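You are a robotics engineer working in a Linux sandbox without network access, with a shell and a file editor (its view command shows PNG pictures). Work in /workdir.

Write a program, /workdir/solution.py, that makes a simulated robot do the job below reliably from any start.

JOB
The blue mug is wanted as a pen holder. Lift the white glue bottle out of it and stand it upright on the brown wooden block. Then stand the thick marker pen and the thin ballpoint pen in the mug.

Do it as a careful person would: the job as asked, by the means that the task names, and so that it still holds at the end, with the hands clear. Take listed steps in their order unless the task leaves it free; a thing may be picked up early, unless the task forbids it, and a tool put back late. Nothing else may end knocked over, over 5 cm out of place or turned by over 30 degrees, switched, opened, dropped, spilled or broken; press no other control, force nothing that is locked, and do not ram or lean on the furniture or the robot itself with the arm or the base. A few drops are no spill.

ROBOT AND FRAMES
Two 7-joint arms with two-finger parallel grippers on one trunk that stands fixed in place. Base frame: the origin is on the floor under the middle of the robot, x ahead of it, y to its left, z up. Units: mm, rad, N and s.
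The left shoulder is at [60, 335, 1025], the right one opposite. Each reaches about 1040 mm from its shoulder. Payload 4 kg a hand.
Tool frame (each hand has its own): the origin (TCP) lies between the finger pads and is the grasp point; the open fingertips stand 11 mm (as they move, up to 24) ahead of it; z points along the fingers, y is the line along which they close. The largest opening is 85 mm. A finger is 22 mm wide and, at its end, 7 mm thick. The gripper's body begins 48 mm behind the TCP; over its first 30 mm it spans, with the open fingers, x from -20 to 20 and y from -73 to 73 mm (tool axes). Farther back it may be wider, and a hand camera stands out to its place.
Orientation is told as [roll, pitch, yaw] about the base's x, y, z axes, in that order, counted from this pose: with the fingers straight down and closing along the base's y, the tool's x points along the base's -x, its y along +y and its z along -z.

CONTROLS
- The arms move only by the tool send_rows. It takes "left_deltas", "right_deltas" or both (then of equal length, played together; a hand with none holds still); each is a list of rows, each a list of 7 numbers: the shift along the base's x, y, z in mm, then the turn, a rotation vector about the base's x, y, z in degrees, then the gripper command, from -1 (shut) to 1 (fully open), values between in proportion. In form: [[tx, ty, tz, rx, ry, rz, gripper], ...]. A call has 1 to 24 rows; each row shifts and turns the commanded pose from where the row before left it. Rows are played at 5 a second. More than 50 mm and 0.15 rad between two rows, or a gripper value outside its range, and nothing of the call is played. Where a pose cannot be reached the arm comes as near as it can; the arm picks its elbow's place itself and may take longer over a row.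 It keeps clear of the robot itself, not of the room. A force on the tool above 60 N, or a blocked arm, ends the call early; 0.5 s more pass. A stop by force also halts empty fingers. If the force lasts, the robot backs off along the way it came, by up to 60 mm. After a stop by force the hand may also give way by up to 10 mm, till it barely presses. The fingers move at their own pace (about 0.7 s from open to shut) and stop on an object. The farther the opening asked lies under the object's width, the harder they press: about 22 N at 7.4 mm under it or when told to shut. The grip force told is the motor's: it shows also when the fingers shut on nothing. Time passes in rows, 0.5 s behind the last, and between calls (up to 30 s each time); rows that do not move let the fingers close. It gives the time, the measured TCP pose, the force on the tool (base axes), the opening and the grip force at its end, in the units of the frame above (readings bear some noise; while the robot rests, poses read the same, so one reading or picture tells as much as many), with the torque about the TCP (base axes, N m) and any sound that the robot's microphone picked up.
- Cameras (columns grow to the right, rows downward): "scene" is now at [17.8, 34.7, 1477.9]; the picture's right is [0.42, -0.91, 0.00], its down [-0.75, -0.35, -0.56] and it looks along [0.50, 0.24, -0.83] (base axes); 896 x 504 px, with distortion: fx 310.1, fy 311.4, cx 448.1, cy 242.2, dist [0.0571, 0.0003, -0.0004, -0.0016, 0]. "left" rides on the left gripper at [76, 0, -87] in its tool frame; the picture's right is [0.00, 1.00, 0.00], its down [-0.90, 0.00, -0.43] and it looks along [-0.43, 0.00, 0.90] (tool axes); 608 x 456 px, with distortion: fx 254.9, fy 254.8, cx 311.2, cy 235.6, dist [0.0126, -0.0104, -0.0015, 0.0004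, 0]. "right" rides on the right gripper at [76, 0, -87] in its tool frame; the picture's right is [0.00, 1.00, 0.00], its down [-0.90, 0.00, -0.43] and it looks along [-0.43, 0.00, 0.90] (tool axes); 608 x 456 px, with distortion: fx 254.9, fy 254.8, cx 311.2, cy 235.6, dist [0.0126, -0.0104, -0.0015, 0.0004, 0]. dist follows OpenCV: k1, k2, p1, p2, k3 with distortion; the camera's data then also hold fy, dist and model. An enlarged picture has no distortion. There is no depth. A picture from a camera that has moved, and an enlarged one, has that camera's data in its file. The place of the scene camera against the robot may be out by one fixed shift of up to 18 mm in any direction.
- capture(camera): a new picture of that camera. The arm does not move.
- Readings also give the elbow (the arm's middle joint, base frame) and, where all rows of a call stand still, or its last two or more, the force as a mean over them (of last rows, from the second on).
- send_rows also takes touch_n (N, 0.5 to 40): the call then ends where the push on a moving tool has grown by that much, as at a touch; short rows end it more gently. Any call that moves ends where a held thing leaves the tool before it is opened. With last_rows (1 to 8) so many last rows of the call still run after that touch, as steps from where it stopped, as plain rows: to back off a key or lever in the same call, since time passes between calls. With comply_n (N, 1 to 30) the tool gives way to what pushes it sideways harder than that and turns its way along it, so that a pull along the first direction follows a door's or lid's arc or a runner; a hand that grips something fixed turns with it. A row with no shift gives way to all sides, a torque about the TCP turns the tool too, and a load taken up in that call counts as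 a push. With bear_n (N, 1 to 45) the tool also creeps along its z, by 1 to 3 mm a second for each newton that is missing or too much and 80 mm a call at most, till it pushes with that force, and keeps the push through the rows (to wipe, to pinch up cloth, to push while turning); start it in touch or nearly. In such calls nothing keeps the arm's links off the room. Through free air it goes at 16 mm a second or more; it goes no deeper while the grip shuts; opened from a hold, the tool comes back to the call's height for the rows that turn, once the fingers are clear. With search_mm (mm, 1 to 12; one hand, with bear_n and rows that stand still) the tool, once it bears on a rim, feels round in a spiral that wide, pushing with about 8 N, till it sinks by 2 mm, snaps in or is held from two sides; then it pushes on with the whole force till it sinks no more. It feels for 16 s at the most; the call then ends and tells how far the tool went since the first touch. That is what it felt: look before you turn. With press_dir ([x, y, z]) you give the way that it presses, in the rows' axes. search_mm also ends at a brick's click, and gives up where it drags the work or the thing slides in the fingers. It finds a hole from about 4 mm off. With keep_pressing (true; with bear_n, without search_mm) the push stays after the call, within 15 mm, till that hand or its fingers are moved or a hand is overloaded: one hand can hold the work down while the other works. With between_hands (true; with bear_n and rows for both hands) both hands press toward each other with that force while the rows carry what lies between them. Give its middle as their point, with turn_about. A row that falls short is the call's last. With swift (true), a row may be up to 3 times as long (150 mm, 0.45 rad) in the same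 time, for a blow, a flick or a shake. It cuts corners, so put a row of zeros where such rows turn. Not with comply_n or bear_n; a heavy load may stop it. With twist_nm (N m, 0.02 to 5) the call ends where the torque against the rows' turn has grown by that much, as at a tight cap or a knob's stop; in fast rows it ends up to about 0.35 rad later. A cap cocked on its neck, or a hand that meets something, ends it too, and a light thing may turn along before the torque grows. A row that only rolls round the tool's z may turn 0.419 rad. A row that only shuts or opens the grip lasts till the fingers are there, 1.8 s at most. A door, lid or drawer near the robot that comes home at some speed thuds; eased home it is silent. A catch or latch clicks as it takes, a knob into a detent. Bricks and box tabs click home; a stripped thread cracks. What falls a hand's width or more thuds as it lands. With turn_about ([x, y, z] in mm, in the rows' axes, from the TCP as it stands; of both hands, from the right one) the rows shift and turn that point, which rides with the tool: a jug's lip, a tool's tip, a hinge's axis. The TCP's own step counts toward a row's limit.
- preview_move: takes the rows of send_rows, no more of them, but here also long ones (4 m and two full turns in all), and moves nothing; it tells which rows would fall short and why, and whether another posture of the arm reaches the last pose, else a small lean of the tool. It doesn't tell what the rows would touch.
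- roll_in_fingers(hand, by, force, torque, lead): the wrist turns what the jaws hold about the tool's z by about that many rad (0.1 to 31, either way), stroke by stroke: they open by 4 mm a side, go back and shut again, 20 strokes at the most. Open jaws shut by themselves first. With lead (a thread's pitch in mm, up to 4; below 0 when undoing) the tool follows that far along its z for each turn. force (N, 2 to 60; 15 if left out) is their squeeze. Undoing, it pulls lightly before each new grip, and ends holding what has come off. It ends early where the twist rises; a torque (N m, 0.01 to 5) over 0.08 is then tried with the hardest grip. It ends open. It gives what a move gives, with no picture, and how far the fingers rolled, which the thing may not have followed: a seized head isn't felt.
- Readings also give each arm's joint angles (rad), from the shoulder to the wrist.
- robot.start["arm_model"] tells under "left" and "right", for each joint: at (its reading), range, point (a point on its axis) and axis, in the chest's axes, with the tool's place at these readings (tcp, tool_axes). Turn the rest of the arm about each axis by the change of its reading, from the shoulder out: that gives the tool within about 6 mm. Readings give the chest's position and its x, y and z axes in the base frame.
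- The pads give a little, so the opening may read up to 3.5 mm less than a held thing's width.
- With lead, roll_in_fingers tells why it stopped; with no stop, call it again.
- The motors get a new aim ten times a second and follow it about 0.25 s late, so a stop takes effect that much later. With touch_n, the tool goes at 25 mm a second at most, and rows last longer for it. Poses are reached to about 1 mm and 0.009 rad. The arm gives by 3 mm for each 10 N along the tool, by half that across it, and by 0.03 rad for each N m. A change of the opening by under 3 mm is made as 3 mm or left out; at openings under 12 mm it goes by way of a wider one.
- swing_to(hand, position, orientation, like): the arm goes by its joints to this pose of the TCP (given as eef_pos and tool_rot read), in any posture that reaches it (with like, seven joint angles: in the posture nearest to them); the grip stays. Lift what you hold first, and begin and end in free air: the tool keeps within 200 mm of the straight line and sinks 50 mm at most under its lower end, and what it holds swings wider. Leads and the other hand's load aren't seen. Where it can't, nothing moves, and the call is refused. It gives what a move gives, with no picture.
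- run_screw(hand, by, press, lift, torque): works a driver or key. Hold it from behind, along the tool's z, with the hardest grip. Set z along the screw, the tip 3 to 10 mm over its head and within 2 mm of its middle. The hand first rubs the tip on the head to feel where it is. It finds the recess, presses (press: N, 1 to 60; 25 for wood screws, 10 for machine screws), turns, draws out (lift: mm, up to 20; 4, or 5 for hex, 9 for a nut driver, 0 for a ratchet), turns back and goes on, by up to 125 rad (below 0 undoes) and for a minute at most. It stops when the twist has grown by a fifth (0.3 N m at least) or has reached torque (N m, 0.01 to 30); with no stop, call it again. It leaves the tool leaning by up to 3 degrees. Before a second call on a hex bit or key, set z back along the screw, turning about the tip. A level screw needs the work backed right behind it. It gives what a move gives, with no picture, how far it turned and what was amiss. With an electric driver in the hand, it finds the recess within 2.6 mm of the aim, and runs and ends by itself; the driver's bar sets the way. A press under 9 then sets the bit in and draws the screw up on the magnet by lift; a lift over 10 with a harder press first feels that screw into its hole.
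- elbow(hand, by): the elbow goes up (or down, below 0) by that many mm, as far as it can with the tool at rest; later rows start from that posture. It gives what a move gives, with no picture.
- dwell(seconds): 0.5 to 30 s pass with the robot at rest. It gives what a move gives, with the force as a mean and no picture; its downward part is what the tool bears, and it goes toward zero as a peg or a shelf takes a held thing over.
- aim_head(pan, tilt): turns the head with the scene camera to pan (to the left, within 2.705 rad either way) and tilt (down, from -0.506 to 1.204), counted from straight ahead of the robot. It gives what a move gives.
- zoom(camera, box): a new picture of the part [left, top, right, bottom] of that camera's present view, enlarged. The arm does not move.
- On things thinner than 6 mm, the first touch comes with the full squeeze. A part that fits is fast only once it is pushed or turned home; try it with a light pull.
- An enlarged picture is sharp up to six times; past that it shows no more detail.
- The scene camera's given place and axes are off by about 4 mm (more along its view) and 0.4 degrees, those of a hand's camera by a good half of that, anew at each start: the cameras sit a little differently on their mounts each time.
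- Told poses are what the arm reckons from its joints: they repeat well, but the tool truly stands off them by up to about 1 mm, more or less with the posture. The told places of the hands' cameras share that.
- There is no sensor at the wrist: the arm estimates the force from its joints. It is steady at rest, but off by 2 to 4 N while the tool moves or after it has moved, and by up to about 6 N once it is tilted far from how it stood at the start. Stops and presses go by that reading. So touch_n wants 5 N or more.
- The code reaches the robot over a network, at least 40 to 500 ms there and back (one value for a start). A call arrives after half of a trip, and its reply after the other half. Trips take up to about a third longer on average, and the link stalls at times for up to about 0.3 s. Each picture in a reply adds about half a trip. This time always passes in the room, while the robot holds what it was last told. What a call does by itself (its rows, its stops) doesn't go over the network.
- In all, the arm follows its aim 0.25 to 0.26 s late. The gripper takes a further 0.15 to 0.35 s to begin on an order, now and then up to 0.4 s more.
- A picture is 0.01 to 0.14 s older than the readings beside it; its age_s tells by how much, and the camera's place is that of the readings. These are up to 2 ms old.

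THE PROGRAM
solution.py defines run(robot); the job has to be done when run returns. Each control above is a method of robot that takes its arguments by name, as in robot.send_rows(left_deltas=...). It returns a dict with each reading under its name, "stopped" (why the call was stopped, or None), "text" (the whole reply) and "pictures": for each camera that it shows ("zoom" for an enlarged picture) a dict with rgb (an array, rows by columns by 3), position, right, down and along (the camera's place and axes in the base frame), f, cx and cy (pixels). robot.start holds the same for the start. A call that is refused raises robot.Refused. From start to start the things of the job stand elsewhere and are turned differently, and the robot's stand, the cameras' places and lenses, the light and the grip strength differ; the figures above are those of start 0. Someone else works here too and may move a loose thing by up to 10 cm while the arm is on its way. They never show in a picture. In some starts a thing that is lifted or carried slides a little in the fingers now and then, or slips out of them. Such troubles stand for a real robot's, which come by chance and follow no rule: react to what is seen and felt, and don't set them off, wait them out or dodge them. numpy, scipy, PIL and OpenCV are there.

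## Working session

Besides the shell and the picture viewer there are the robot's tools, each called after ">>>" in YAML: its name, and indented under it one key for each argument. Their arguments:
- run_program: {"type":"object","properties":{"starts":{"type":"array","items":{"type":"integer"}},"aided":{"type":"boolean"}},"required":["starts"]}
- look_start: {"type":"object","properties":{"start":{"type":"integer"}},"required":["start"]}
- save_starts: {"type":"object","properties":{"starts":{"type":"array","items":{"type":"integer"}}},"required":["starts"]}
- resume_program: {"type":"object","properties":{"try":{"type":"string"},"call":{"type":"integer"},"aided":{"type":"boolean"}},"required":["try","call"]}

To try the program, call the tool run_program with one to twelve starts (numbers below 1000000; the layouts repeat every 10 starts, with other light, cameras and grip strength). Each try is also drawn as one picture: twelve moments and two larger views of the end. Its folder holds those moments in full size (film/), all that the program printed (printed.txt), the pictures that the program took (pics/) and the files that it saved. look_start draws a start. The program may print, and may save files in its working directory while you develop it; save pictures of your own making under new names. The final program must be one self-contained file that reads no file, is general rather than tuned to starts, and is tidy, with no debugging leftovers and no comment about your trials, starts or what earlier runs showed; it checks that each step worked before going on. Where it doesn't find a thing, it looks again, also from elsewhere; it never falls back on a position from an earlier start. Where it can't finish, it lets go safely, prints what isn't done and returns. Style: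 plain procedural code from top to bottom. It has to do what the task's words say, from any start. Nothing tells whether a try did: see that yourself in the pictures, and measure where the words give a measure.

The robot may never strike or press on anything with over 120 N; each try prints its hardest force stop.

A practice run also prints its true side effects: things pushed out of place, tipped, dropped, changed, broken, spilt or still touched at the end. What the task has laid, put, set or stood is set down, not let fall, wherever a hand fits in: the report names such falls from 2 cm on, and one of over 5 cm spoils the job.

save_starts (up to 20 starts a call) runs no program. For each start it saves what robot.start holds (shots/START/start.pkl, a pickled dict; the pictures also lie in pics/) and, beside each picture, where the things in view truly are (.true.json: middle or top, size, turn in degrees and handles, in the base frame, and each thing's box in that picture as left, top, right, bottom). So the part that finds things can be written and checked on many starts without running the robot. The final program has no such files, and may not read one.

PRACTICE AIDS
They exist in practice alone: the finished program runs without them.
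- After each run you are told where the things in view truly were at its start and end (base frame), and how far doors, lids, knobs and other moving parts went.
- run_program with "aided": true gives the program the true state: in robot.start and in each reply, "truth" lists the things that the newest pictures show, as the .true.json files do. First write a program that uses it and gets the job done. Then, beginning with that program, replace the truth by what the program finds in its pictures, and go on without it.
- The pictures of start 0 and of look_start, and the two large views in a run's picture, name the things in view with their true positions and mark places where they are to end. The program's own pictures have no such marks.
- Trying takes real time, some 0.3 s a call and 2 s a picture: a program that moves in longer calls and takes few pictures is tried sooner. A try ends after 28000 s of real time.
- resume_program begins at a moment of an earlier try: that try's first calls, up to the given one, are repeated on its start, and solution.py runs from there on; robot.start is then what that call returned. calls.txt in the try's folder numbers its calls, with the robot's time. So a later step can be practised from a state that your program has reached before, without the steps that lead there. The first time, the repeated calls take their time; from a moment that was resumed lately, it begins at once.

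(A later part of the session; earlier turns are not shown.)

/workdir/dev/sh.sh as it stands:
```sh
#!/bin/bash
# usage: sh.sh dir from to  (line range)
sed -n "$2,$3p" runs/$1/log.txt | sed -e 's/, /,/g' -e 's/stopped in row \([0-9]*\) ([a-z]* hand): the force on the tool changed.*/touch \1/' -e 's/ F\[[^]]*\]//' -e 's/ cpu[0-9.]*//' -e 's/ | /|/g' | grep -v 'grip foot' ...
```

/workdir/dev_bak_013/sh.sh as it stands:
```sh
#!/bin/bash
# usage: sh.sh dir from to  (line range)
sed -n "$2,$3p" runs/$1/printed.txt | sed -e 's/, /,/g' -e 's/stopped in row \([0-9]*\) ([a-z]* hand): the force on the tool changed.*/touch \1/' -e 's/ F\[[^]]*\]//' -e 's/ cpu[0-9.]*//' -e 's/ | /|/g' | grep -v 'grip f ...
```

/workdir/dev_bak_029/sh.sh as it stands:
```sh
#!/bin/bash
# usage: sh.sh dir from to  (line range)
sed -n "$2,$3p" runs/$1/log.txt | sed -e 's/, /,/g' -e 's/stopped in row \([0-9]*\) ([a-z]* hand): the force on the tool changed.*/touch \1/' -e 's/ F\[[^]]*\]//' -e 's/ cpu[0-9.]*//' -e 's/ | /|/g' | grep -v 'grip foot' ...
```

>>> run_program:
  starts: [131,353,386,311,345,381,132,133,134,135,136,137]

```text
start 131: the program ran to its end; ended at 335 s after 165 calls; force stops 0; side effects: none; picture: runs/036_start131/film.png
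truly, at the start (base frame, mm): glue bottle middle [820.0, 120.0, 859.0], turned -90.0 degrees; burnishing block middle [866.0, -79.0, 776.0], turned -21.0 degrees; marker pen middle [677.0, 226.0, 774.0], turned -153.0 degrees; mug middle [820.0, 102.0, 812.0], turned -90.0 degrees; ballpoint pen middle [720.0, -40.0, 769.0], turned -90.0 degrees
truly, at the end (base frame, mm): glue bottle middle [876.0, -78.0, 874.0], turned -60.0 degrees; burnishing block middle [879.0, -75.0, 776.0], turned -24.0 degrees; marker pen middle [841.0, 122.0, 839.0], turned -1.0 degrees; mug middle [820.0, 102.0, 812.0], turned -90.0 degrees; ballpoint pen middle [831.0, 109.0, 826.0], turned 176.0 degrees; scrubbing brush middle [757.0, -210.0, 802.0], turned 0.0 degrees
truly, parts that move: desk lamp switch slides from 0 (shut) to 2 (open) mm: -0 at the start, -0 to -0 on the way, -0 at the end
Done: the glue bottle stands on the block, and both pens stand in the mug.
real 434 cpu 70

start 353: the program ran to its end; ended at 254 s after 146 calls; force stops 0; side effects: none; picture: runs/036_start353/film.png
truly, at the start (base frame, mm): glue bottle middle [720.0, 70.0, 859.0], turned -90.0 degrees; burnishing block middle [715.0, -96.0, 776.0], turned -92.0 degrees; marker pen middle [561.0, -74.0, 774.0], turned 60.0 degrees; mug middle [720.0, 52.0, 812.0], turned -90.0 degrees; ballpoint pen middle [620.0, -90.0, 769.0], turned -90.0 degrees; scrubbing brush middle [657.0, -260.0, 802.0], turned 0.0 degrees
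truly, at the end (base frame, mm): glue bottle middle [717.0, -96.0, 874.0], turned -100.0 degrees; burnishing block middle [715.0, -96.0, 776.0], turned -92.0 degrees; marker pen middle [740.0, 79.0, 839.0], turned -142.0 degrees; mug middle [720.0, 52.0, 812.0], turned -90.0 degrees; ballpoint pen middle [731.0, 62.0, 826.0], turned 174.0 degrees; scrubbing brush middle [657.0, -260.0, 802.0], turned 0.0 degrees; belt blank middle [690.0, 456.0, 737.0], its own corners [[1100.0, 464.0, 770.0], [486.0, 474.0, 771.0], [466.0, 453.0, 489.0], [1010.0, 433.0, 773.0]], 100% lying open; belt blank middle [703.0, 433.0, 733.0], its own corners [[1125.0, 423.0, 761.0], [496.0, 471.0, 765.0], [486.0, 376.0, 491.0], [1036.0, 398.0, 769.0]], 100% lying open; belt blank middle [687.0, 447.0, 726.0], its own corners [[1102.0, 452.0, 761.0], [476.0, 438.0, 618.0], [482.0, 370.0, 459.0], [1015.0, 421.0, 772.0]], 100% lying open; belt blank middle [702.0, 460.0, 734.0], its own corners [[1127.0, 455.0, 762.0], [471.0, 423.0, 489.0], [470.0, 405.0, 494.0], [1035.0, 434.0, 770.0]], 100% lying open; belt blank middle [723.0, 439.0, 731.0], its own corners [[1180.0, 432.0, 761.0], [491.0, 474.0, 764.0], [484.0, 380.0, 473.0], [1119.0, 413.0, 766.0]], 100% lying open; belt blank middle [703.0, 432.0, 718.0], its own corners [[1143.0, 408.0, 761.0], [492.0, 462.0, 761.0], [488.0, 434.0, 418.0], [1083.0, 390.0, 761.0]], 100% lying open; belt blank middle [692.0, 498.0, 717.0], its own corners [[1063.0, 489.0, 772.0], [424.0, 524.0, 695.0], [422.0, 495.0, 389.0], [1152.0, 460.0, 766.0]], 100% lying open; belt blank middle [670.0, 447.0, 692.0], its own corners [[1093.0, 437.0, 769.0], [452.0, 493.0, 588.0], [455.0, 462.0, 319.0], [761.0, 398.0, 766.0]], 100% lying open
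Done: the glue bottle stands on the block, and both pens stand in the mug.
real 397 cpu 66

start 386: the program ran to its end; ended at 295 s after 158 calls; force stops 0; side effects: none; picture: runs/036_start386/film.png
truly, at the start (base frame, mm): glue bottle middle [770.0, 20.0, 859.0], turned -90.0 degrees; burnishing block middle [894.0, -84.0, 776.0], turned 97.0 degrees; marker pen middle [585.0, 33.0, 774.0], turned -84.0 degrees; mug middle [770.0, 2.0, 812.0], turned -90.0 degrees; ballpoint pen middle [670.0, -140.0, 769.0], turned -90.0 degrees
truly, at the end (base frame, mm): glue bottle middle [893.0, -85.0, 874.0], turned -91.0 degrees; burnishing block middle [894.0, -84.0, 776.0], turned 97.0 degrees; marker pen middle [787.0, 9.0, 839.0], turned 145.0 degrees; mug middle [770.0, 2.0, 812.0], turned -90.0 degrees; ballpoint pen middle [774.0, 0.0, 828.0], turned 143.0 degrees; scrubbing brush middle [707.0, -310.0, 802.0], turned 0.0 degrees; belt blank middle [740.0, 406.0, 737.0], its own corners [[1150.0, 413.0, 770.0], [536.0, 423.0, 771.0], [516.0, 403.0, 489.0], [1060.0, 383.0, 773.0]], 100% lying open; belt blank middle [737.0, 397.0, 726.0], its own corners [[1152.0, 402.0, 761.0], [526.0, 388.0, 618.0], [532.0, 320.0, 459.0], [1065.0, 371.0, 772.0]], 100% lying open
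truly, parts that move: desk lamp switch slides from 0 (shut) to 2 (open) mm: -0 at the start, -0 to -0 on the way, -0 at the end; kitchen scale tare button slides from 0 (shut) to 2 (open) mm: -0 at the start, -0 to -0 on the way, -0 at the end
The ballpoint has left the fingers.
Done: the glue bottle stands on the block, and both pens stand in the mug.
real 417 cpu 74

start 311: the program ran to its end; ended at 265 s after 128 calls; force stops 0; side effects: none; picture: runs/036_start311/film.png
truly, at the start (base frame, mm): glue bottle middle [820.0, 120.0, 859.0], turned -90.0 degrees; burnishing block middle [866.0, -79.0, 776.0], turned -21.0 degrees; marker pen middle [677.0, 226.0, 774.0], turned -153.0 degrees; mug middle [820.0, 102.0, 812.0], turned -90.0 degrees; ballpoint pen middle [720.0, -40.0, 769.0], turned -90.0 degrees; scrubbing brush middle [757.0, -210.0, 802.0], turned 0.0 degrees
truly, at the end (base frame, mm): glue bottle middle [869.0, -84.0, 874.0], turned -58.0 degrees; burnishing block middle [866.0, -79.0, 776.0], turned -21.0 degrees; marker pen middle [841.0, 117.0, 840.0], turned 10.0 degrees; mug middle [820.0, 102.0, 812.0], turned -90.0 degrees; ballpoint pen middle [809.0, 101.0, 830.0], turned 78.0 degrees; scrubbing brush middle [757.0, -210.0, 802.0], turned 0.0 degrees
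truly, parts that move: desk lamp switch slides from 0 (shut) to 2 (open) mm: -0 at the start, -0 to -0 on the way, -0 at the end
Done: the glue bottle stands on the block, and both pens stand in the mug.
real 378 cpu 60

start 345: the program ran to its end; ended at 450 s after 233 calls; force stops 0; side effects: none; picture: runs/036_start345/film.png
truly, at the start (base frame, mm): glue bottle middle [820.0, 70.0, 859.0], turned -90.0 degrees; burnishing block middle [887.0, -125.0, 776.0], turned 177.0 degrees; marker pen middle [634.0, -50.0, 774.0], turned 72.0 degrees; mug middle [820.0, 52.0, 812.0], turned -90.0 degrees; ballpoint pen middle [720.0, -90.0, 769.0], turned -90.0 degrees; scrubbing brush middle [757.0, -260.0, 802.0], turned 0.0 degrees
truly, at the end (base frame, mm): glue bottle middle [889.0, -124.0, 874.0], turned -131.0 degrees; burnishing block middle [887.0, -125.0, 776.0], turned 177.0 degrees; marker pen middle [831.0, 87.0, 839.0], turned -123.0 degrees; mug middle [820.0, 51.0, 812.0], turned -90.0 degrees; ballpoint pen middle [824.0, 64.0, 822.0], turned -162.0 degrees; scrubbing brush middle [757.0, -260.0, 802.0], turned 0.0 degrees
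truly, parts that move: desk lamp switch slides from 0 (shut) to 2 (open) mm: -0 at the start, -0 to -0 on the way, -0 at the end
The marker has left the fingers.
The marker is not held well enough to be carried.
The marker has left the fingers.
The marker is not held well enough to be carried.
The marker has left the fingers.
The ballpoint has left the fingers.
Done: the glue bottle stands on the block, and both pens stand in the mug.
real 509 cpu 96

start 381: the program ran to its end; ended at 380 s after 201 calls; force stops 0; side effects: none; picture: runs/036_start381/film.png
truly, at the start (base frame, mm): glue bottle middle [820.0, 120.0, 859.0], turned -90.0 degrees; burnishing block middle [866.0, -79.0, 776.0], turned -21.0 degrees; marker pen middle [677.0, 226.0, 774.0], turned -153.0 degrees; mug middle [820.0, 102.0, 812.0], turned -90.0 degrees; ballpoint pen middle [720.0, -40.0, 769.0], turned -90.0 degrees
truly, at the end (base frame, mm): glue bottle middle [873.0, -75.0, 874.0], turned -69.0 degrees; burnishing block middle [873.0, -75.0, 776.0], turned -26.0 degrees; marker pen middle [840.0, 120.0, 839.0], turned -4.0 degrees; mug middle [820.0, 102.0, 812.0], turned -90.0 degrees; ballpoint pen middle [833.0, 106.0, 828.0], turned 176.0 degrees; scrubbing brush middle [757.0, -210.0, 802.0], turned 0.0 degrees
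truly, parts that move: desk lamp switch slides from 0 (shut) to 2 (open) mm: -0 at the start, -0 to -0 on the way, -0 at the end
The bottle has slid down and hangs by its nozzle.
The bottle is not held well enough to be carried.
The ballpoint has left the fingers.
Done: the glue bottle stands on the block, and both pens stand in the mug.
real 451 cpu 80

start 132: the program ran to its end; ended at 280 s after 140 calls; force stops 0; side effects: none; picture: runs/036_start132/film.png
truly, at the start (base frame, mm): glue bottle middle [820.0, 70.0, 859.0], turned -90.0 degrees; burnishing block middle [917.0, 100.0, 776.0], turned -85.0 degrees; marker pen middle [641.0, -152.0, 774.0], turned 123.0 degrees; mug middle [820.0, 52.0, 812.0], turned -90.0 degrees; ballpoint pen middle [720.0, -90.0, 769.0], turned -90.0 degrees; scrubbing brush middle [757.0, -260.0, 802.0], turned 0.0 degrees
truly, at the end (base frame, mm): glue bottle middle [915.0, 99.0, 874.0], turned -96.0 degrees; burnishing block middle [917.0, 100.0, 776.0], turned -85.0 degrees; marker pen middle [821.0, 93.0, 840.0], turned 86.0 degrees; mug middle [820.0, 54.0, 812.0], turned -89.0 degrees; ballpoint pen middle [829.0, 73.0, 822.0], turned -104.0 degrees; scrubbing brush middle [757.0, -260.0, 802.0], turned 0.0 degrees
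Done: the glue bottle stands on the block, and both pens stand in the mug.
real 392 cpu 66

start 133: the program ran to its end; ended at 329 s after 161 calls; force stops 0; side effects: none; picture: runs/036_start133/film.png
truly, at the start (base frame, mm): glue bottle middle [720.0, 70.0, 859.0], turned -90.0 degrees; burnishing block middle [715.0, -96.0, 776.0], turned -92.0 degrees; marker pen middle [561.0, -74.0, 774.0], turned 60.0 degrees; mug middle [720.0, 52.0, 812.0], turned -90.0 degrees; ballpoint pen middle [620.0, -90.0, 769.0], turned -90.0 degrees
truly, at the end (base frame, mm): glue bottle middle [716.0, -97.0, 874.0], turned -93.0 degrees; burnishing block middle [715.0, -96.0, 776.0], turned -92.0 degrees; marker pen middle [733.0, 85.0, 838.0], turned -121.0 degrees; mug middle [720.0, 54.0, 812.0], turned -90.0 degrees; ballpoint pen middle [710.0, 86.0, 831.0], turned 118.0 degrees; scrubbing brush middle [657.0, -260.0, 802.0], turned 0.0 degrees; belt blank middle [690.0, 456.0, 737.0], its own corners [[1100.0, 463.0, 770.0], [486.0, 473.0, 771.0], [466.0, 453.0, 489.0], [1010.0, 433.0, 773.0]], 100% lying open; belt blank middle [703.0, 433.0, 733.0], its own corners [[1125.0, 423.0, 761.0], [496.0, 471.0, 765.0], [486.0, 376.0, 491.0], [1036.0, 398.0, 769.0]], 100% lying open; belt blank middle [687.0, 447.0, 726.0], its own corners [[1102.0, 452.0, 761.0], [476.0, 438.0, 618.0], [482.0, 370.0, 459.0], [1015.0, 421.0, 772.0]], 100% lying open; belt blank middle [702.0, 460.0, 734.0], its own corners [[1127.0, 455.0, 762.0], [471.0, 423.0, 489.0], [470.0, 405.0, 494.0], [1035.0, 434.0, 770.0]], 100% lying open; belt blank middle [723.0, 438.0, 731.0], its own corners [[1180.0, 431.0, 761.0], [491.0, 474.0, 764.0], [484.0, 380.0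, 473.0], [1119.0, 413.0, 766.0]], 100% lying open; belt blank middle [703.0, 432.0, 718.0], its own corners [[1143.0, 408.0, 761.0], [492.0, 462.0, 761.0], [488.0, 434.0, 418.0], [1083.0, 389.0, 761.0]], 100% lying open; belt blank middle [670.0, 447.0, 692.0], its own corners [[1093.0, 437.0, 769.0], [452.0, 493.0, 588.0], [455.0, 462.0, 319.0], [761.0, 398.0, 766.0]], 100% lying open; belt blank middle [692.0, 498.0, 717.0], its own corners [[1063.0, 488.0, 772.0], [424.0, 524.0, 695.0], [422.0, 495.0, 389.0], [1152.0, 460.0, 766.0]], 100% lying open; belt blank middle [721.0, 471.0, 730.0], its own corners [[1180.0, 467.0, 761.0], [470.0, 444.0, 463.0], [470.0, 426.0, 466.0], [1029.0, 449.0, 770.0]], 100% lying open
The bottle has slid down and hangs by its nozzle.
The bottle is not held well enough to be carried.
Done: the glue bottle stands on the block, and both pens stand in the mug.
real 436 cpu 72

start 134: the program ran to its end; ended at 297 s after 126 calls; force stops 0; side effects: none; picture: runs/036_start134/film.png
truly, at the start (base frame, mm): glue bottle middle [720.0, 20.0, 859.0], turned -90.0 degrees; burnishing block middle [748.0, -173.0, 776.0], turned 145.0 degrees; marker pen middle [566.0, 81.0, 774.0], turned 113.0 degrees; mug middle [720.0, 2.0, 812.0], turned -90.0 degrees; ballpoint pen middle [620.0, -140.0, 769.0], turned -90.0 degrees; scrubbing brush middle [657.0, -310.0, 802.0], turned 0.0 degrees
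truly, at the end (base frame, mm): glue bottle middle [749.0, -171.0, 874.0], turned -70.0 degrees; burnishing block middle [748.0, -173.0, 776.0], turned 145.0 degrees; marker pen middle [726.0, 40.0, 839.0], turned -117.0 degrees; mug middle [720.0, 2.0, 812.0], turned -90.0 degrees; ballpoint pen middle [736.0, 25.0, 827.0], turned -117.0 degrees; scrubbing brush middle [657.0, -310.0, 802.0], turned 0.0 degrees; belt blank middle [690.0, 406.0, 737.0], its own corners [[1100.0, 413.0, 770.0], [486.0, 423.0, 771.0], [466.0, 403.0, 489.0], [1010.0, 383.0, 773.0]], 100% lying open; belt blank middle [687.0, 397.0, 726.0], its own corners [[1102.0, 402.0, 761.0], [476.0, 388.0, 618.0], [482.0, 320.0, 459.0], [1015.0, 371.0, 772.0]], 100% lying open; belt blank middle [702.0, 410.0, 734.0], its own corners [[1127.0, 405.0, 762.0], [471.0, 373.0, 489.0], [470.0, 355.0, 494.0], [1035.0, 384.0, 770.0]], 100% lying open; belt blank middle [703.0, 383.0, 733.0], its own corners [[1125.0, 373.0, 761.0], [496.0, 421.0, 765.0], [486.0, 326.0, 491.0], [1036.0, 348.0, 769.0]], 100% lying open; belt blank middle [692.0, 448.0, 717.0], its own corners [[1063.0, 438.0, 772.0], [424.0, 474.0, 695.0], [422.0, 445.0, 389.0], [1152.0, 410.0, 766.0]], 100% lying open; belt blank middle [723.0, 388.0, 731.0], its own corners [[1180.0, 381.0, 761.0], [491.0, 424.0, 764.0], [484.0, 330.0, 473.0], [1119.0, 363.0, 766.0]], 100% lying open; belt blank middle [701.0, 457.0, 718.0], its own corners [[1164.0, 472.0, 768.0], [425.0, 475.0, 404.0], [426.0, 457.0, 403.0], [983.0, 432.0, 770.0]], 100% lying open; belt blank middle [692.0, 433.0, 718.0], its own corners [[707.0, 456.0, 766.0], [465.0, 437.0, 540.0], [470.0, 406.0, 410.0], [1044.0, 409.0, 770.0]], 100% lying open; belt blank middle [670.0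, 397.0, 692.0], its own corners [[1093.0, 387.0, 769.0], [452.0, 443.0, 588.0], [455.0, 412.0, 319.0], [761.0, 348.0, 766.0]], 100% lying open; belt blank middle [703.0, 382.0, 718.0], its own corners [[1143.0, 358.0, 761.0], [492.0, 412.0, 761.0], [488.0, 384.0, 418.0], [1083.0, 339.0, 761.0]], 100% lying open
Done: the glue bottle stands on the block, and both pens stand in the mug.
real 367 cpu 56

start 135: the program ran to its end; ended at 225 s after 129 calls; force stops 0; side effects: none; picture: runs/036_start135/film.png
truly, at the start (base frame, mm): glue bottle middle [820.0, 70.0, 859.0], turned -90.0 degrees; burnishing block middle [887.0, -125.0, 776.0], turned 177.0 degrees; marker pen middle [634.0, -50.0, 774.0], turned 72.0 degrees; mug middle [820.0, 52.0, 812.0], turned -90.0 degrees; ballpoint pen middle [720.0, -90.0, 769.0], turned -90.0 degrees
truly, at the end (base frame, mm): glue bottle middle [889.0, -126.0, 874.0], turned -131.0 degrees; burnishing block middle [887.0, -125.0, 776.0], turned 177.0 degrees; marker pen middle [835.0, 85.0, 839.0], turned -147.0 degrees; mug middle [820.0, 51.0, 812.0], turned -90.0 degrees; ballpoint pen middle [841.0, 65.0, 828.0], turned -141.0 degrees; scrubbing brush middle [757.0, -260.0, 802.0], turned 0.0 degrees
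truly, parts that move: desk lamp switch slides from 0 (shut) to 2 (open) mm: -0 at the start, -0 to -0 on the way, -0 at the end
Done: the glue bottle stands on the block, and both pens stand in the mug.
real 334 cpu 57

start 136: the program ran to its end; ended at 265 s after 138 calls; force stops 0; side effects: none; picture: runs/036_start136/film.png
truly, at the start (base frame, mm): glue bottle middle [770.0, 20.0, 859.0], turned -90.0 degrees; burnishing block middle [894.0, -84.0, 776.0], turned 97.0 degrees; marker pen middle [585.0, 33.0, 774.0], turned -84.0 degrees; mug middle [770.0, 2.0, 812.0], turned -90.0 degrees; ballpoint pen middle [670.0, -140.0, 769.0], turned -90.0 degrees
truly, at the end (base frame, mm): glue bottle middle [895.0, -83.0, 874.0], turned -94.0 degrees; burnishing block middle [894.0, -84.0, 776.0], turned 97.0 degrees; marker pen middle [791.0, 14.0, 840.0], turned 148.0 degrees; mug middle [770.0, 2.0, 812.0], turned -90.0 degrees; ballpoint pen middle [751.0, 8.0, 830.0], turned 38.0 degrees; scrubbing brush middle [707.0, -310.0, 802.0], turned 0.0 degrees; belt blank middle [740.0, 406.0, 737.0], its own corners [[1150.0, 413.0, 770.0], [536.0, 423.0, 771.0], [516.0, 403.0, 489.0], [1060.0, 383.0, 773.0]], 100% lying open; belt blank middle [737.0, 397.0, 726.0], its own corners [[1152.0, 402.0, 761.0], [526.0, 388.0, 618.0], [532.0, 320.0, 459.0], [1065.0, 371.0, 772.0]], 100% lying open
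truly, parts that move: desk lamp switch slides from 0 (shut) to 2 (open) mm: -0 at the start, -0 to -0 on the way, -0 at the end; kitchen scale tare button slides from 0 (shut) to 2 (open) mm: -0 at the start, -0 to -0 on the way, -0 at the end
Done: the glue bottle stands on the block, and both pens stand in the mug.
real 395 cpu 65

start 137: the program ran to its end; ended at 309 s after 159 calls; force stops 0; side effects: none; picture: runs/036_start137/film.png
truly, at the start (base frame, mm): glue bottle middle [770.0, 20.0, 859.0], turned -90.0 degrees; burnishing block middle [832.0, -177.0, 776.0], turned 155.0 degrees; marker pen middle [631.0, 42.0, 774.0], turned -123.0 degrees; mug middle [770.0, 2.0, 812.0], turned -90.0 degrees; ballpoint pen middle [670.0, -140.0, 769.0], turned -90.0 degrees
truly, at the end (base frame, mm): glue bottle middle [833.0, -176.0, 874.0], turned -136.0 degrees; burnishing block middle [832.0, -177.0, 776.0], turned 155.0 degrees; marker pen middle [790.0, 17.0, 839.0], turned -10.0 degrees; mug middle [770.0, 2.0, 812.0], turned -90.0 degrees; ballpoint pen middle [754.0, 7.0, 831.0], turned 114.0 degrees; scrubbing brush middle [707.0, -310.0, 802.0], turned 0.0 degrees; belt blank middle [740.0, 406.0, 737.0], its own corners [[1150.0, 414.0, 770.0], [536.0, 424.0, 771.0], [516.0, 403.0, 489.0], [1060.0, 383.0, 773.0]], 100% lying open; belt blank middle [737.0, 397.0, 726.0], its own corners [[1152.0, 402.0, 761.0], [526.0, 388.0, 618.0], [532.0, 320.0, 459.0], [1065.0, 371.0, 772.0]], 100% lying open
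truly, parts that move: desk lamp switch slides from 0 (shut) to 2 (open) mm: -0 at the start, -0 to -0 on the way, -0 at the end
The ballpoint has left the fingers.
Done: the glue bottle stands on the block, and both pens stand in the mug.
real 436 cpu 76
```

```bash
cd /workdir; bash dev/sh.sh 036_start131 66 130; echo; echo =====; bash dev/sh.sh 036_start381 6 60
```

```text
   t156 l n14 [480,339,1081,-50,0,55] w29.9 q[-1.1,0.2,-0.5,2.0,-1.0,1.1,2.0]  
   t158 l n1 [481,340,1080,-50,0,55] w84.7 q[-1.1,0.2,-0.5,2.0,-1.0,1.1,2.0]  
   SWING elbow left [-1.1,0.2,-0.5,2.0,-1.0,1.1,2.0] None
LOOK12 tb764.8 |mug m0.90 s2.5|bot m0.77 s2.0|blo m0.89 s1.4|mar m0.60 s1.6 @[840,122,839] y-7 e76|bal m0.62 s2.4
CLOSE_IN {'ballpoint'} None
  plan left cost1.95 goal[720,14,792,90,0,-36] ('left',-1,36,0,20) 
   t171 l n24 [681,44,969,79,0,-29] w28.9 q[0.2,1.0,0.0,0.6,-0.5,1.5,-1.6]  
   t172 l n2 [718,15,968,90,0,-36] w28.9 q[0.2,1.0,-0.0,0.6,-0.6,1.4,-1.7]  
LOOK13 tb764.9 |mug m0.88 s1.8|bot m0.77 s2.3|blo m0.89 s1.3|mar m0.66 s0.4 @[813,115,833] y-157 e57|bal m0.64 s2.3
  plan left cost2.32 goal[719,14,792,90,0,-36] ('left',-1,36,0,20) 
   t182 l n14 [718,13,838,90,0,-36] w28.9 q[0.2,1.1,-0.1,0.8,-0.6,1.1,-1.5]  
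LOOK14 tb764.9 |mug m0.72 s0.3|bot m0.73 s1.6|blo m0.88 s1.6|mar UNSEEN m0.30 s0.0|bal m0.66 s2.2
  plan left cost2.06 goal[718,14,792,91,0,-36] ('left',-1,36,0,20) 
   t188 l n1 [718,13,837,91,0,-36] w28.9 q[0.2,1.1,-0.1,0.9,-0.6,1.1,-1.5]  
   t190 l n9 [718,14,804,91,0,-36] w28.9 q[0.2,1.2,-0.1,0.9,-0.6,1.1,-1.5]  
   t195 l n24 [718,14,790,91,0,-36] w28.9 q[0.2,1.2,-0.1,0.9,-0.7,1.0,-1.5] STOP touch 20
   t196 l n2 [718,14,792,91,0,-36] w28.9 q[0.2,1.2,-0.1,0.9,-0.6,1.1,-1.5]  
   t198 l n1 [718,14,792,91,0,-36] w0.0 q[0.2,1.2,-0.1,0.9,-0.7,1.1,-1.5]  
   t199 l n1 [718,14,792,91,0,-36] w28.9 q[0.2,1.2,-0.1,0.9,-0.7,1.1,-1.5]  
   t201 l n6 [717,14,837,91,0,-36] w28.9 q[0.2,1.1,-0.1,0.9,-0.6,1.1,-1.5]  
   t207 l n24 [536,264,1024,-17,0,34] w28.9 q[-0.2,0.1,-0.3,2.0,-0.2,0.5,0.4]  
   t210 l n6 [481,340,1081,-50,0,55] w28.9 q[-1.2,0.2,-0.6,2.0,-1.0,1.1,2.0]  
   t211 l n1 [481,340,1080,-50,0,55] w85.3 q[-1.2,0.2,-0.6,2.0,-1.0,1.1,2.0]  
   SWING elbow left [-1.2,0.2,-0.6,2.0,-1.0,1.1,2.0] None
LOOK15 tb764.9 |mug m0.90 s2.4|bot m0.77 s2.1|blo m0.89 s1.3|mar m0.61 s1.6 @[838,122,839] y-5 e74|bal m0.70 s2.2 @[771,-73,769] y-87 e0
CLOSE_IN {'ballpoint'} None
  plan left cost3.84 goal[765,-18,792,123,0,-36] ('left',-1,36,30,20) 
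   t224 l n24 [673,65,1011,89,0,-18] w35.4 q[0.3,0.9,0.0,0.6,-0.3,1.5,-1.8]  
   t226 l n6 [765,-18,1013,123,0,-36] w35.7 q[0.3,0.9,0.1,0.8,-0.5,1.0,-2.3]  
LOOK16 tb764.9 |mug m0.88 s1.7|bot m0.79 s1.8|blo m0.90 s1.4|mar m0.35 s0.9|bal m0.71 s2.1
  plan left cost3.82 goal[765,-17,792,123,0,-36] ('left',-1,36,30,20) 
   t239 l n19 [765,-18,836,123,0,-36] w35.4 q[0.3,1.0,-0.0,1.0,-0.6,0.6,-2.0]  
LOOK17 tb764.9 |mug UNSEEN m0.86 s0.1|bot m0.78 s1.4|blo m0.89 s1.4|mar UNSEEN m-0.52 s0.0|bal m0.73 s2.2
  plan left cost3.82 goal[765,-17,792,123,0,-36] ('left',-1,36,30,20) 
   t244 l n1 [765,-17,837,123,0,-36] w35.4 q[0.3,1.0,-0.0,1.0,-0.6,0.7,-2.0]  
   t246 l n9 [765,-16,804,123,0,-36] w35.4 q[0.3,1.1,-0.1,1.1,-0.6,0.6,-2.0]  
   t251 l n24 [766,-17,790,123,0,-36] w35.7 q[0.3,1.1,-0.1,1.1,-0.6,0.6,-2.0] STOP touch 20
   t252 l n2 [765,-17,792,123,0,-36] w35.4 q[0.3,1.1,-0.1,1.1,-0.6,0.6,-2.0]  
   t254 l n1 [764,-17,793,122,0,-36] w9.2 q[0.3,1.1,-0.1,1.1,-0.6,0.6,-2.0]  
   t257 l n11 [733,33,818,122,0,-36] w9.2 q[0.2,1.0,-0.1,1.3,-0.7,0.5,-1.8]  
LOOK18 tb765.0 |mug m0.95 s1.3|bot m0.79 s1.3 @[874,-79,875] y115 e90|blo m0.91 s0.9 @[879,-76,765] y156 e90|mar m0.62 s0.7|bal held m0.66 s1.3 @[762,-18,794] y-58 e-1
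CLOSE_IN {'mug'} ballpoint
  plan left cost3.34 goal[799,112,894,-52,2,51]  [-35.1   2.3   2.2  -4.1 -15.7   3.2]
   t268 l n24 [687,103,887,65,1,7] w9.2 q[0.5,1.0,0.2,0.7,-0.0,1.4,-1.5]  
   t274 l n24 [786,93,1005,-7,1,35] w8.8 q[0.4,0.8,-0.0,1.0,0.3,0.8,-0.4]  
   t278 l n15 [799,107,1050,-52,3,51] w8.8 q[-0.3,0.9,-0.8,1.1,0.1,0.6,0.8]  
LOOK19 tb765.0 |mug m0.90 s1.5|bot m0.77 s1.8|blo m0.90 s1.2|mar m0.54 s1.0|bal held m0.59 s1.5 @[812,92,991] y80 e-87
  plan left cost3.16 goal[804,114,893,-52,2,51]  [-35.1   2.3   2.2  -4.1 -15.7   3.2]
   t285 l n6 [803,108,1003,-52,3,51] w8.8 q[-0.3,0.9,-0.8,1.2,0.1,0.6,0.9]  
LOOK20 tb765.1 |mug m0.90 s1.5|bot m0.79 s1.9|blo m0.90 s1.2|mar m0.75 s0.8 @[839,122,840] y-35 e82|bal held m0.60 s1.0 @[816,94,944] y80 e-87
  plan left cost3.07 goal[787,97,893,20,3,55]  [ 36.9   3.   -2.2 -11.1  -8.2   4.6]
   t295 l n24 [786,91,1043,17,3,55] w8.8 q[1.0,0.9,1.0,1.2,-0.1,0.6,-0.8]  
   t296 l n1 [785,90,1043,20,3,56] w8.8 q[1.1,1.0,1.1,1.1,-0.1,0.7,-0.8]  
LOOK21 tb765.1 |mug m0.88 s1.0|bot m0.79 s1.9|blo m0.91 s0.8|mar m0.56 s0.7|bal held m0.47 s1.1 @[807,103,983] y61 e-85
  plan left cost1.98 goal[788,96,896,20,3,54]  [ 36.9   3.   -2.2 -11.1  -8.2   4.6]
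   t303 l n5 [786,88,1003,20,3,54] w8.8 q[1.0,1.0,1.0,1.2,-0.1,0.6,-0.8]  
LOOK22 tb765.1 |mug m0.88 s1.0|bot m0.80 s1.8|blo m0.90 s0.8|mar m0.54 s0.7|bal held m0.30 s0.8 @[807,101,943] y72 e-86
  plan left cost1.98 goal[788,95,896,20,3,54]  [ 36.9   3.   -2.2 -11.1  -8.2   4.6]
   t308 l n1 [786,88,1005,20,3,54] w8.8 q[1.0,1.0,1.0,1.2,-0.1,0.6,-0.8]  
   t314 l n24 [788,93,910,20,3,54] w8.8 q[1.0,1.1,1.0,1.3,-0.2,0.4,-0.9]  

=====
  plan left cost1.51 goal[811,130,921,-46,0,50] ('left',-30,50) 
   t25 l n14 [811,130,992,-46,0,50] w70.3 q[-0.2,0.8,-0.5,1.2,-0.4,0.5,1.1]  
LOOK2 tb765.3 |mug m0.91 s1.6|bot m0.74 s1.6|blo m0.91 s2.4|mar m0.74 s1.7|bal m0.54 s2.1
  plan left cost1.52 goal[814,130,919,-46,0,50] ('left',-30,50) 
   t29 l n1 [814,131,990,-46,0,50] w70.3 q[-0.2,0.9,-0.5,1.2,-0.4,0.5,1.1]  
   t32 l n15 [814,129,931,-46,0,50] w70.3 q[-0.2,0.9,-0.5,1.2,-0.4,0.4,1.2]  
   t35 l n12 [814,130,919,-45,0,50] w70.3 q[-0.2,1.0,-0.5,1.3,-0.4,0.4,1.2]  
   t37 l n1 [814,130,919,-45,0,50] w29.1 q[-0.2,1.0,-0.5,1.3,-0.4,0.4,1.2]  
   t39 l n8 [814,130,957,-45,0,50] w14.3 q[-0.2,0.9,-0.5,1.2,-0.4,0.5,1.1] STOP stopped in row 6 (left hand): the held thing left the tool; the commanded p 
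The bottle has slid down and hangs by its nozzle.
The bottle is not held well enough to be carried.
   t41 l n24 [814,129,949,-45,0,50] w14.3 q[-0.2,0.9,-0.5,1.2,-0.4,0.4,1.1] STOP touch 8
   t42 l n1 [814,129,949,-45,0,50] w38.9 q[-0.2,0.9,-0.5,1.2,-0.4,0.4,1.1]  
   t44 l n2 [813,130,956,-45,0,50] w38.9 q[-0.2,0.9,-0.5,1.2,-0.4,0.5,1.1]  
   t48 l n15 [480,340,1081,-50,0,55] w38.9 q[-1.0,0.2,-0.4,2.0,-1.0,1.2,2.0]  
   t50 l n1 [480,340,1081,-50,0,55] w84.8 q[-1.0,0.2,-0.4,2.0,-1.0,1.2,2.0]  
   SWING elbow left [-1.0,0.2,-0.4,2.0,-1.0,1.2,2.0] None
LOOK3 tb765.1 |mug m0.91 s2.4|bot m0.72 s1.9|blo m0.91 s2.0|mar m0.74 s2.2|bal m0.66 s2.3
CLOSE_IN {'bottle'} None
  plan left cost1.52 goal[814,130,919,-46,0,50] ('left',-30,50) 
   t58 l n14 [814,130,991,-45,0,50] w70.0 q[-0.1,0.8,-0.3,1.2,-0.6,0.6,1.2]  
LOOK4 tb764.4 |mug m0.90 s1.6|bot m0.75 s1.6|blo m0.92 s2.4|mar m0.74 s1.7|bal m0.63 s2.2
  plan left cost1.52 goal[814,130,919,-46,0,50] ('left',-30,50) 
   t61 l n1 [813,130,989,-45,0,50] w70.0 q[-0.1,0.8,-0.3,1.2,-0.6,0.6,1.2]  
   t64 l n15 [815,130,930,-45,0,50] w70.0 q[-0.2,0.9,-0.4,1.2,-0.6,0.4,1.3]  
   t68 l n12 [814,129,918,-45,0,50] w70.0 q[-0.2,0.9,-0.4,1.3,-0.6,0.4,1.3]  
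   t69 l n1 [814,129,919,-45,0,50] w29.1 q[-0.2,0.9,-0.4,1.3,-0.6,0.4,1.3]  
   t72 l n8 [814,129,978,-45,0,50] w29.1 q[-0.1,0.8,-0.3,1.2,-0.6,0.5,1.2]  
LOOK5 tb764.3 |mug m0.91 s1.6|bot held m0.80 s0.8 @[822,122,910] y-86 e88|blo m0.92 s2.4|mar m0.74 s1.7|bal m0.66 s2.1
CLOSE_IN {'block'} bottle
  plan left cost1.50 goal[860,-76,942,-19,0,48]  [7.5 0.  0.  0.  0.  0. ]
   t79 l n22 [860,-76,967,-19,0,48] w29.1 q[0.7,1.0,0.5,0.8,-0.4,0.5,-0.0]  
LOOK6 tb764.2 |mug m0.91 s0.8|bot held m0.82 s0.7 @[868,-78,899] y105 e90|blo m0.86 s1.0|mar m0.71 s1.1|bal m0.66 s1.7
  plan left cost1.19 goal[861,-76,942,-19,0,48]  [7.5 0.  0.  0.  0.  0. ]
   t84 l n2 [861,-76,977,-19,0,48] w29.1 q[0.6,1.0,0.5,0.7,-0.4,0.6,-0.0]  
   t86 l n6 [860,-76,953,-20,0,48] w29.1 q[0.7,1.1,0.4,0.8,-0.4,0.5,-0.0]  
   t90 l n24 [860,-76,940,-20,0,48] w29.1 q[0.7,1.1,0.5,0.8,-0.5,0.5,0.0] STOP touch 20
LOOK7 tb764.2 |mug m0.93 s0.7|bot held m0.85 s0.7 @[869,-78,872] y105 e90|blo m0.83 s0.9|mar m0.73 s1.0|bal m0.70 s1.6
   t95 l n1 [860,-76,940,-20,0,48] w54.9 q[0.7,1.1,0.5,0.8,-0.5,0.5,0.0]  
   t98 l n10 [840,-68,989,-20,0,48] w54.9 q[0.7,1.0,0.5,0.9,-0.4,0.5,0.0]  
   t103 l n19 [480,340,1079,-50,0,55] w54.9 q[-0.7,0.2,-0.0,2.0,-1.1,1.2,2.1]  
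   t105 l n1 [480,340,1079,-50,0,55] w85.1 q[-0.7,0.2,-0.0,2.0,-1.1,1.2,2.1]  
   SWING elbow left [-0.7,0.2,-0.0,2.0,-1.1,1.2,2.1] None
LOOK8 tb764.4 |mug m0.90 s1.9|bot m0.79 s1.7|blo m0.88 s1.1|mar m0.73 s2.3|bal m0.65 s2.0
CLOSE_IN {'marker'} None
  plan left cost1.59 goal[625,199,791,-153,0,-36] ('left',1,36,0,20) 
   t114 l n21 [625,199,905,-153,0,-36] w38.4 q[0.6,0.6,0.2,1.8,0.8,0.6,1.5]  
LOOK9 tb763.9 |mug m0.90 s2.2|bot m0.82 s1.3|blo m0.88 s1.0|mar m0.68 s1.9|bal m0.71 s2.1
  plan left cost1.59 goal[624,197,791,-153,0,-36] ('left',1,36,0,20) 
   t120 l n8 [624,197,835,-153,0,-36] w38.4 q[0.7,0.7,0.3,1.8,0.9,0.4,1.4]  
LOOK10 tb763.8 |mug m0.90 s1.4|bot m0.82 s1.3|blo m0.90 s0.9|mar m0.68 s1.8|bal m0.69 s1.6
  plan left cost1.60 goal[624,198,791,-153,0,-36] ('left',1,36,0,20) 
```

```bash
cd /workdir; ls; ls dev; wc -l dev/p*_*.py; cat dev/build.sh
```

```text
__pycache__
dev
dev_bak_013
dev_bak_029
my
pics
runs
shots
solution.py
start0
am.py
bg.py
build.sh
cal.py
clean.py
clean_020.py
drop.py
e1.py
e2.py
e3.py
e4.py
ed.py
ev.sh
exp_grip.py
exp_head.py
hf.py
hist.py
kin.py
log.py
mk.py
mont.py
mv.py
p1_shapes.py
p2_vision.py
p3_motion.py
p4_task.py
pt.py
pt2.py
pt3.py
pt4.py
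pt5.py
pt6.py
pt7.py
pt8.py
pt9.py
raw.py
rays.py
re1.py
re2.py
rect.py
rp.py
sc.py
sh.sh
t.py
t1.py
vt.py
  210 dev/p1_shapes.py
  480 dev/p2_vision.py
  362 dev/p3_motion.py
  219 dev/p4_task.py
 1271 total
#!/bin/bash
cd /workdir
python - "$1" <<'PY'
import sys
parts=[open(f'dev/{n}.py').read().strip('\n') for n in ('p1_shapes','p2_vision','p3_motion','p4_task')]
s='\n\n\n'.join(parts)+'\n'
open('dev/clean.py','w').write(s)
open('solution.py','w').write(s+(open('dev/log.py').read() if sys.argv[1]=='log' else ''))
PY
python -m py_compile solution.py && wc -l solution.py
```

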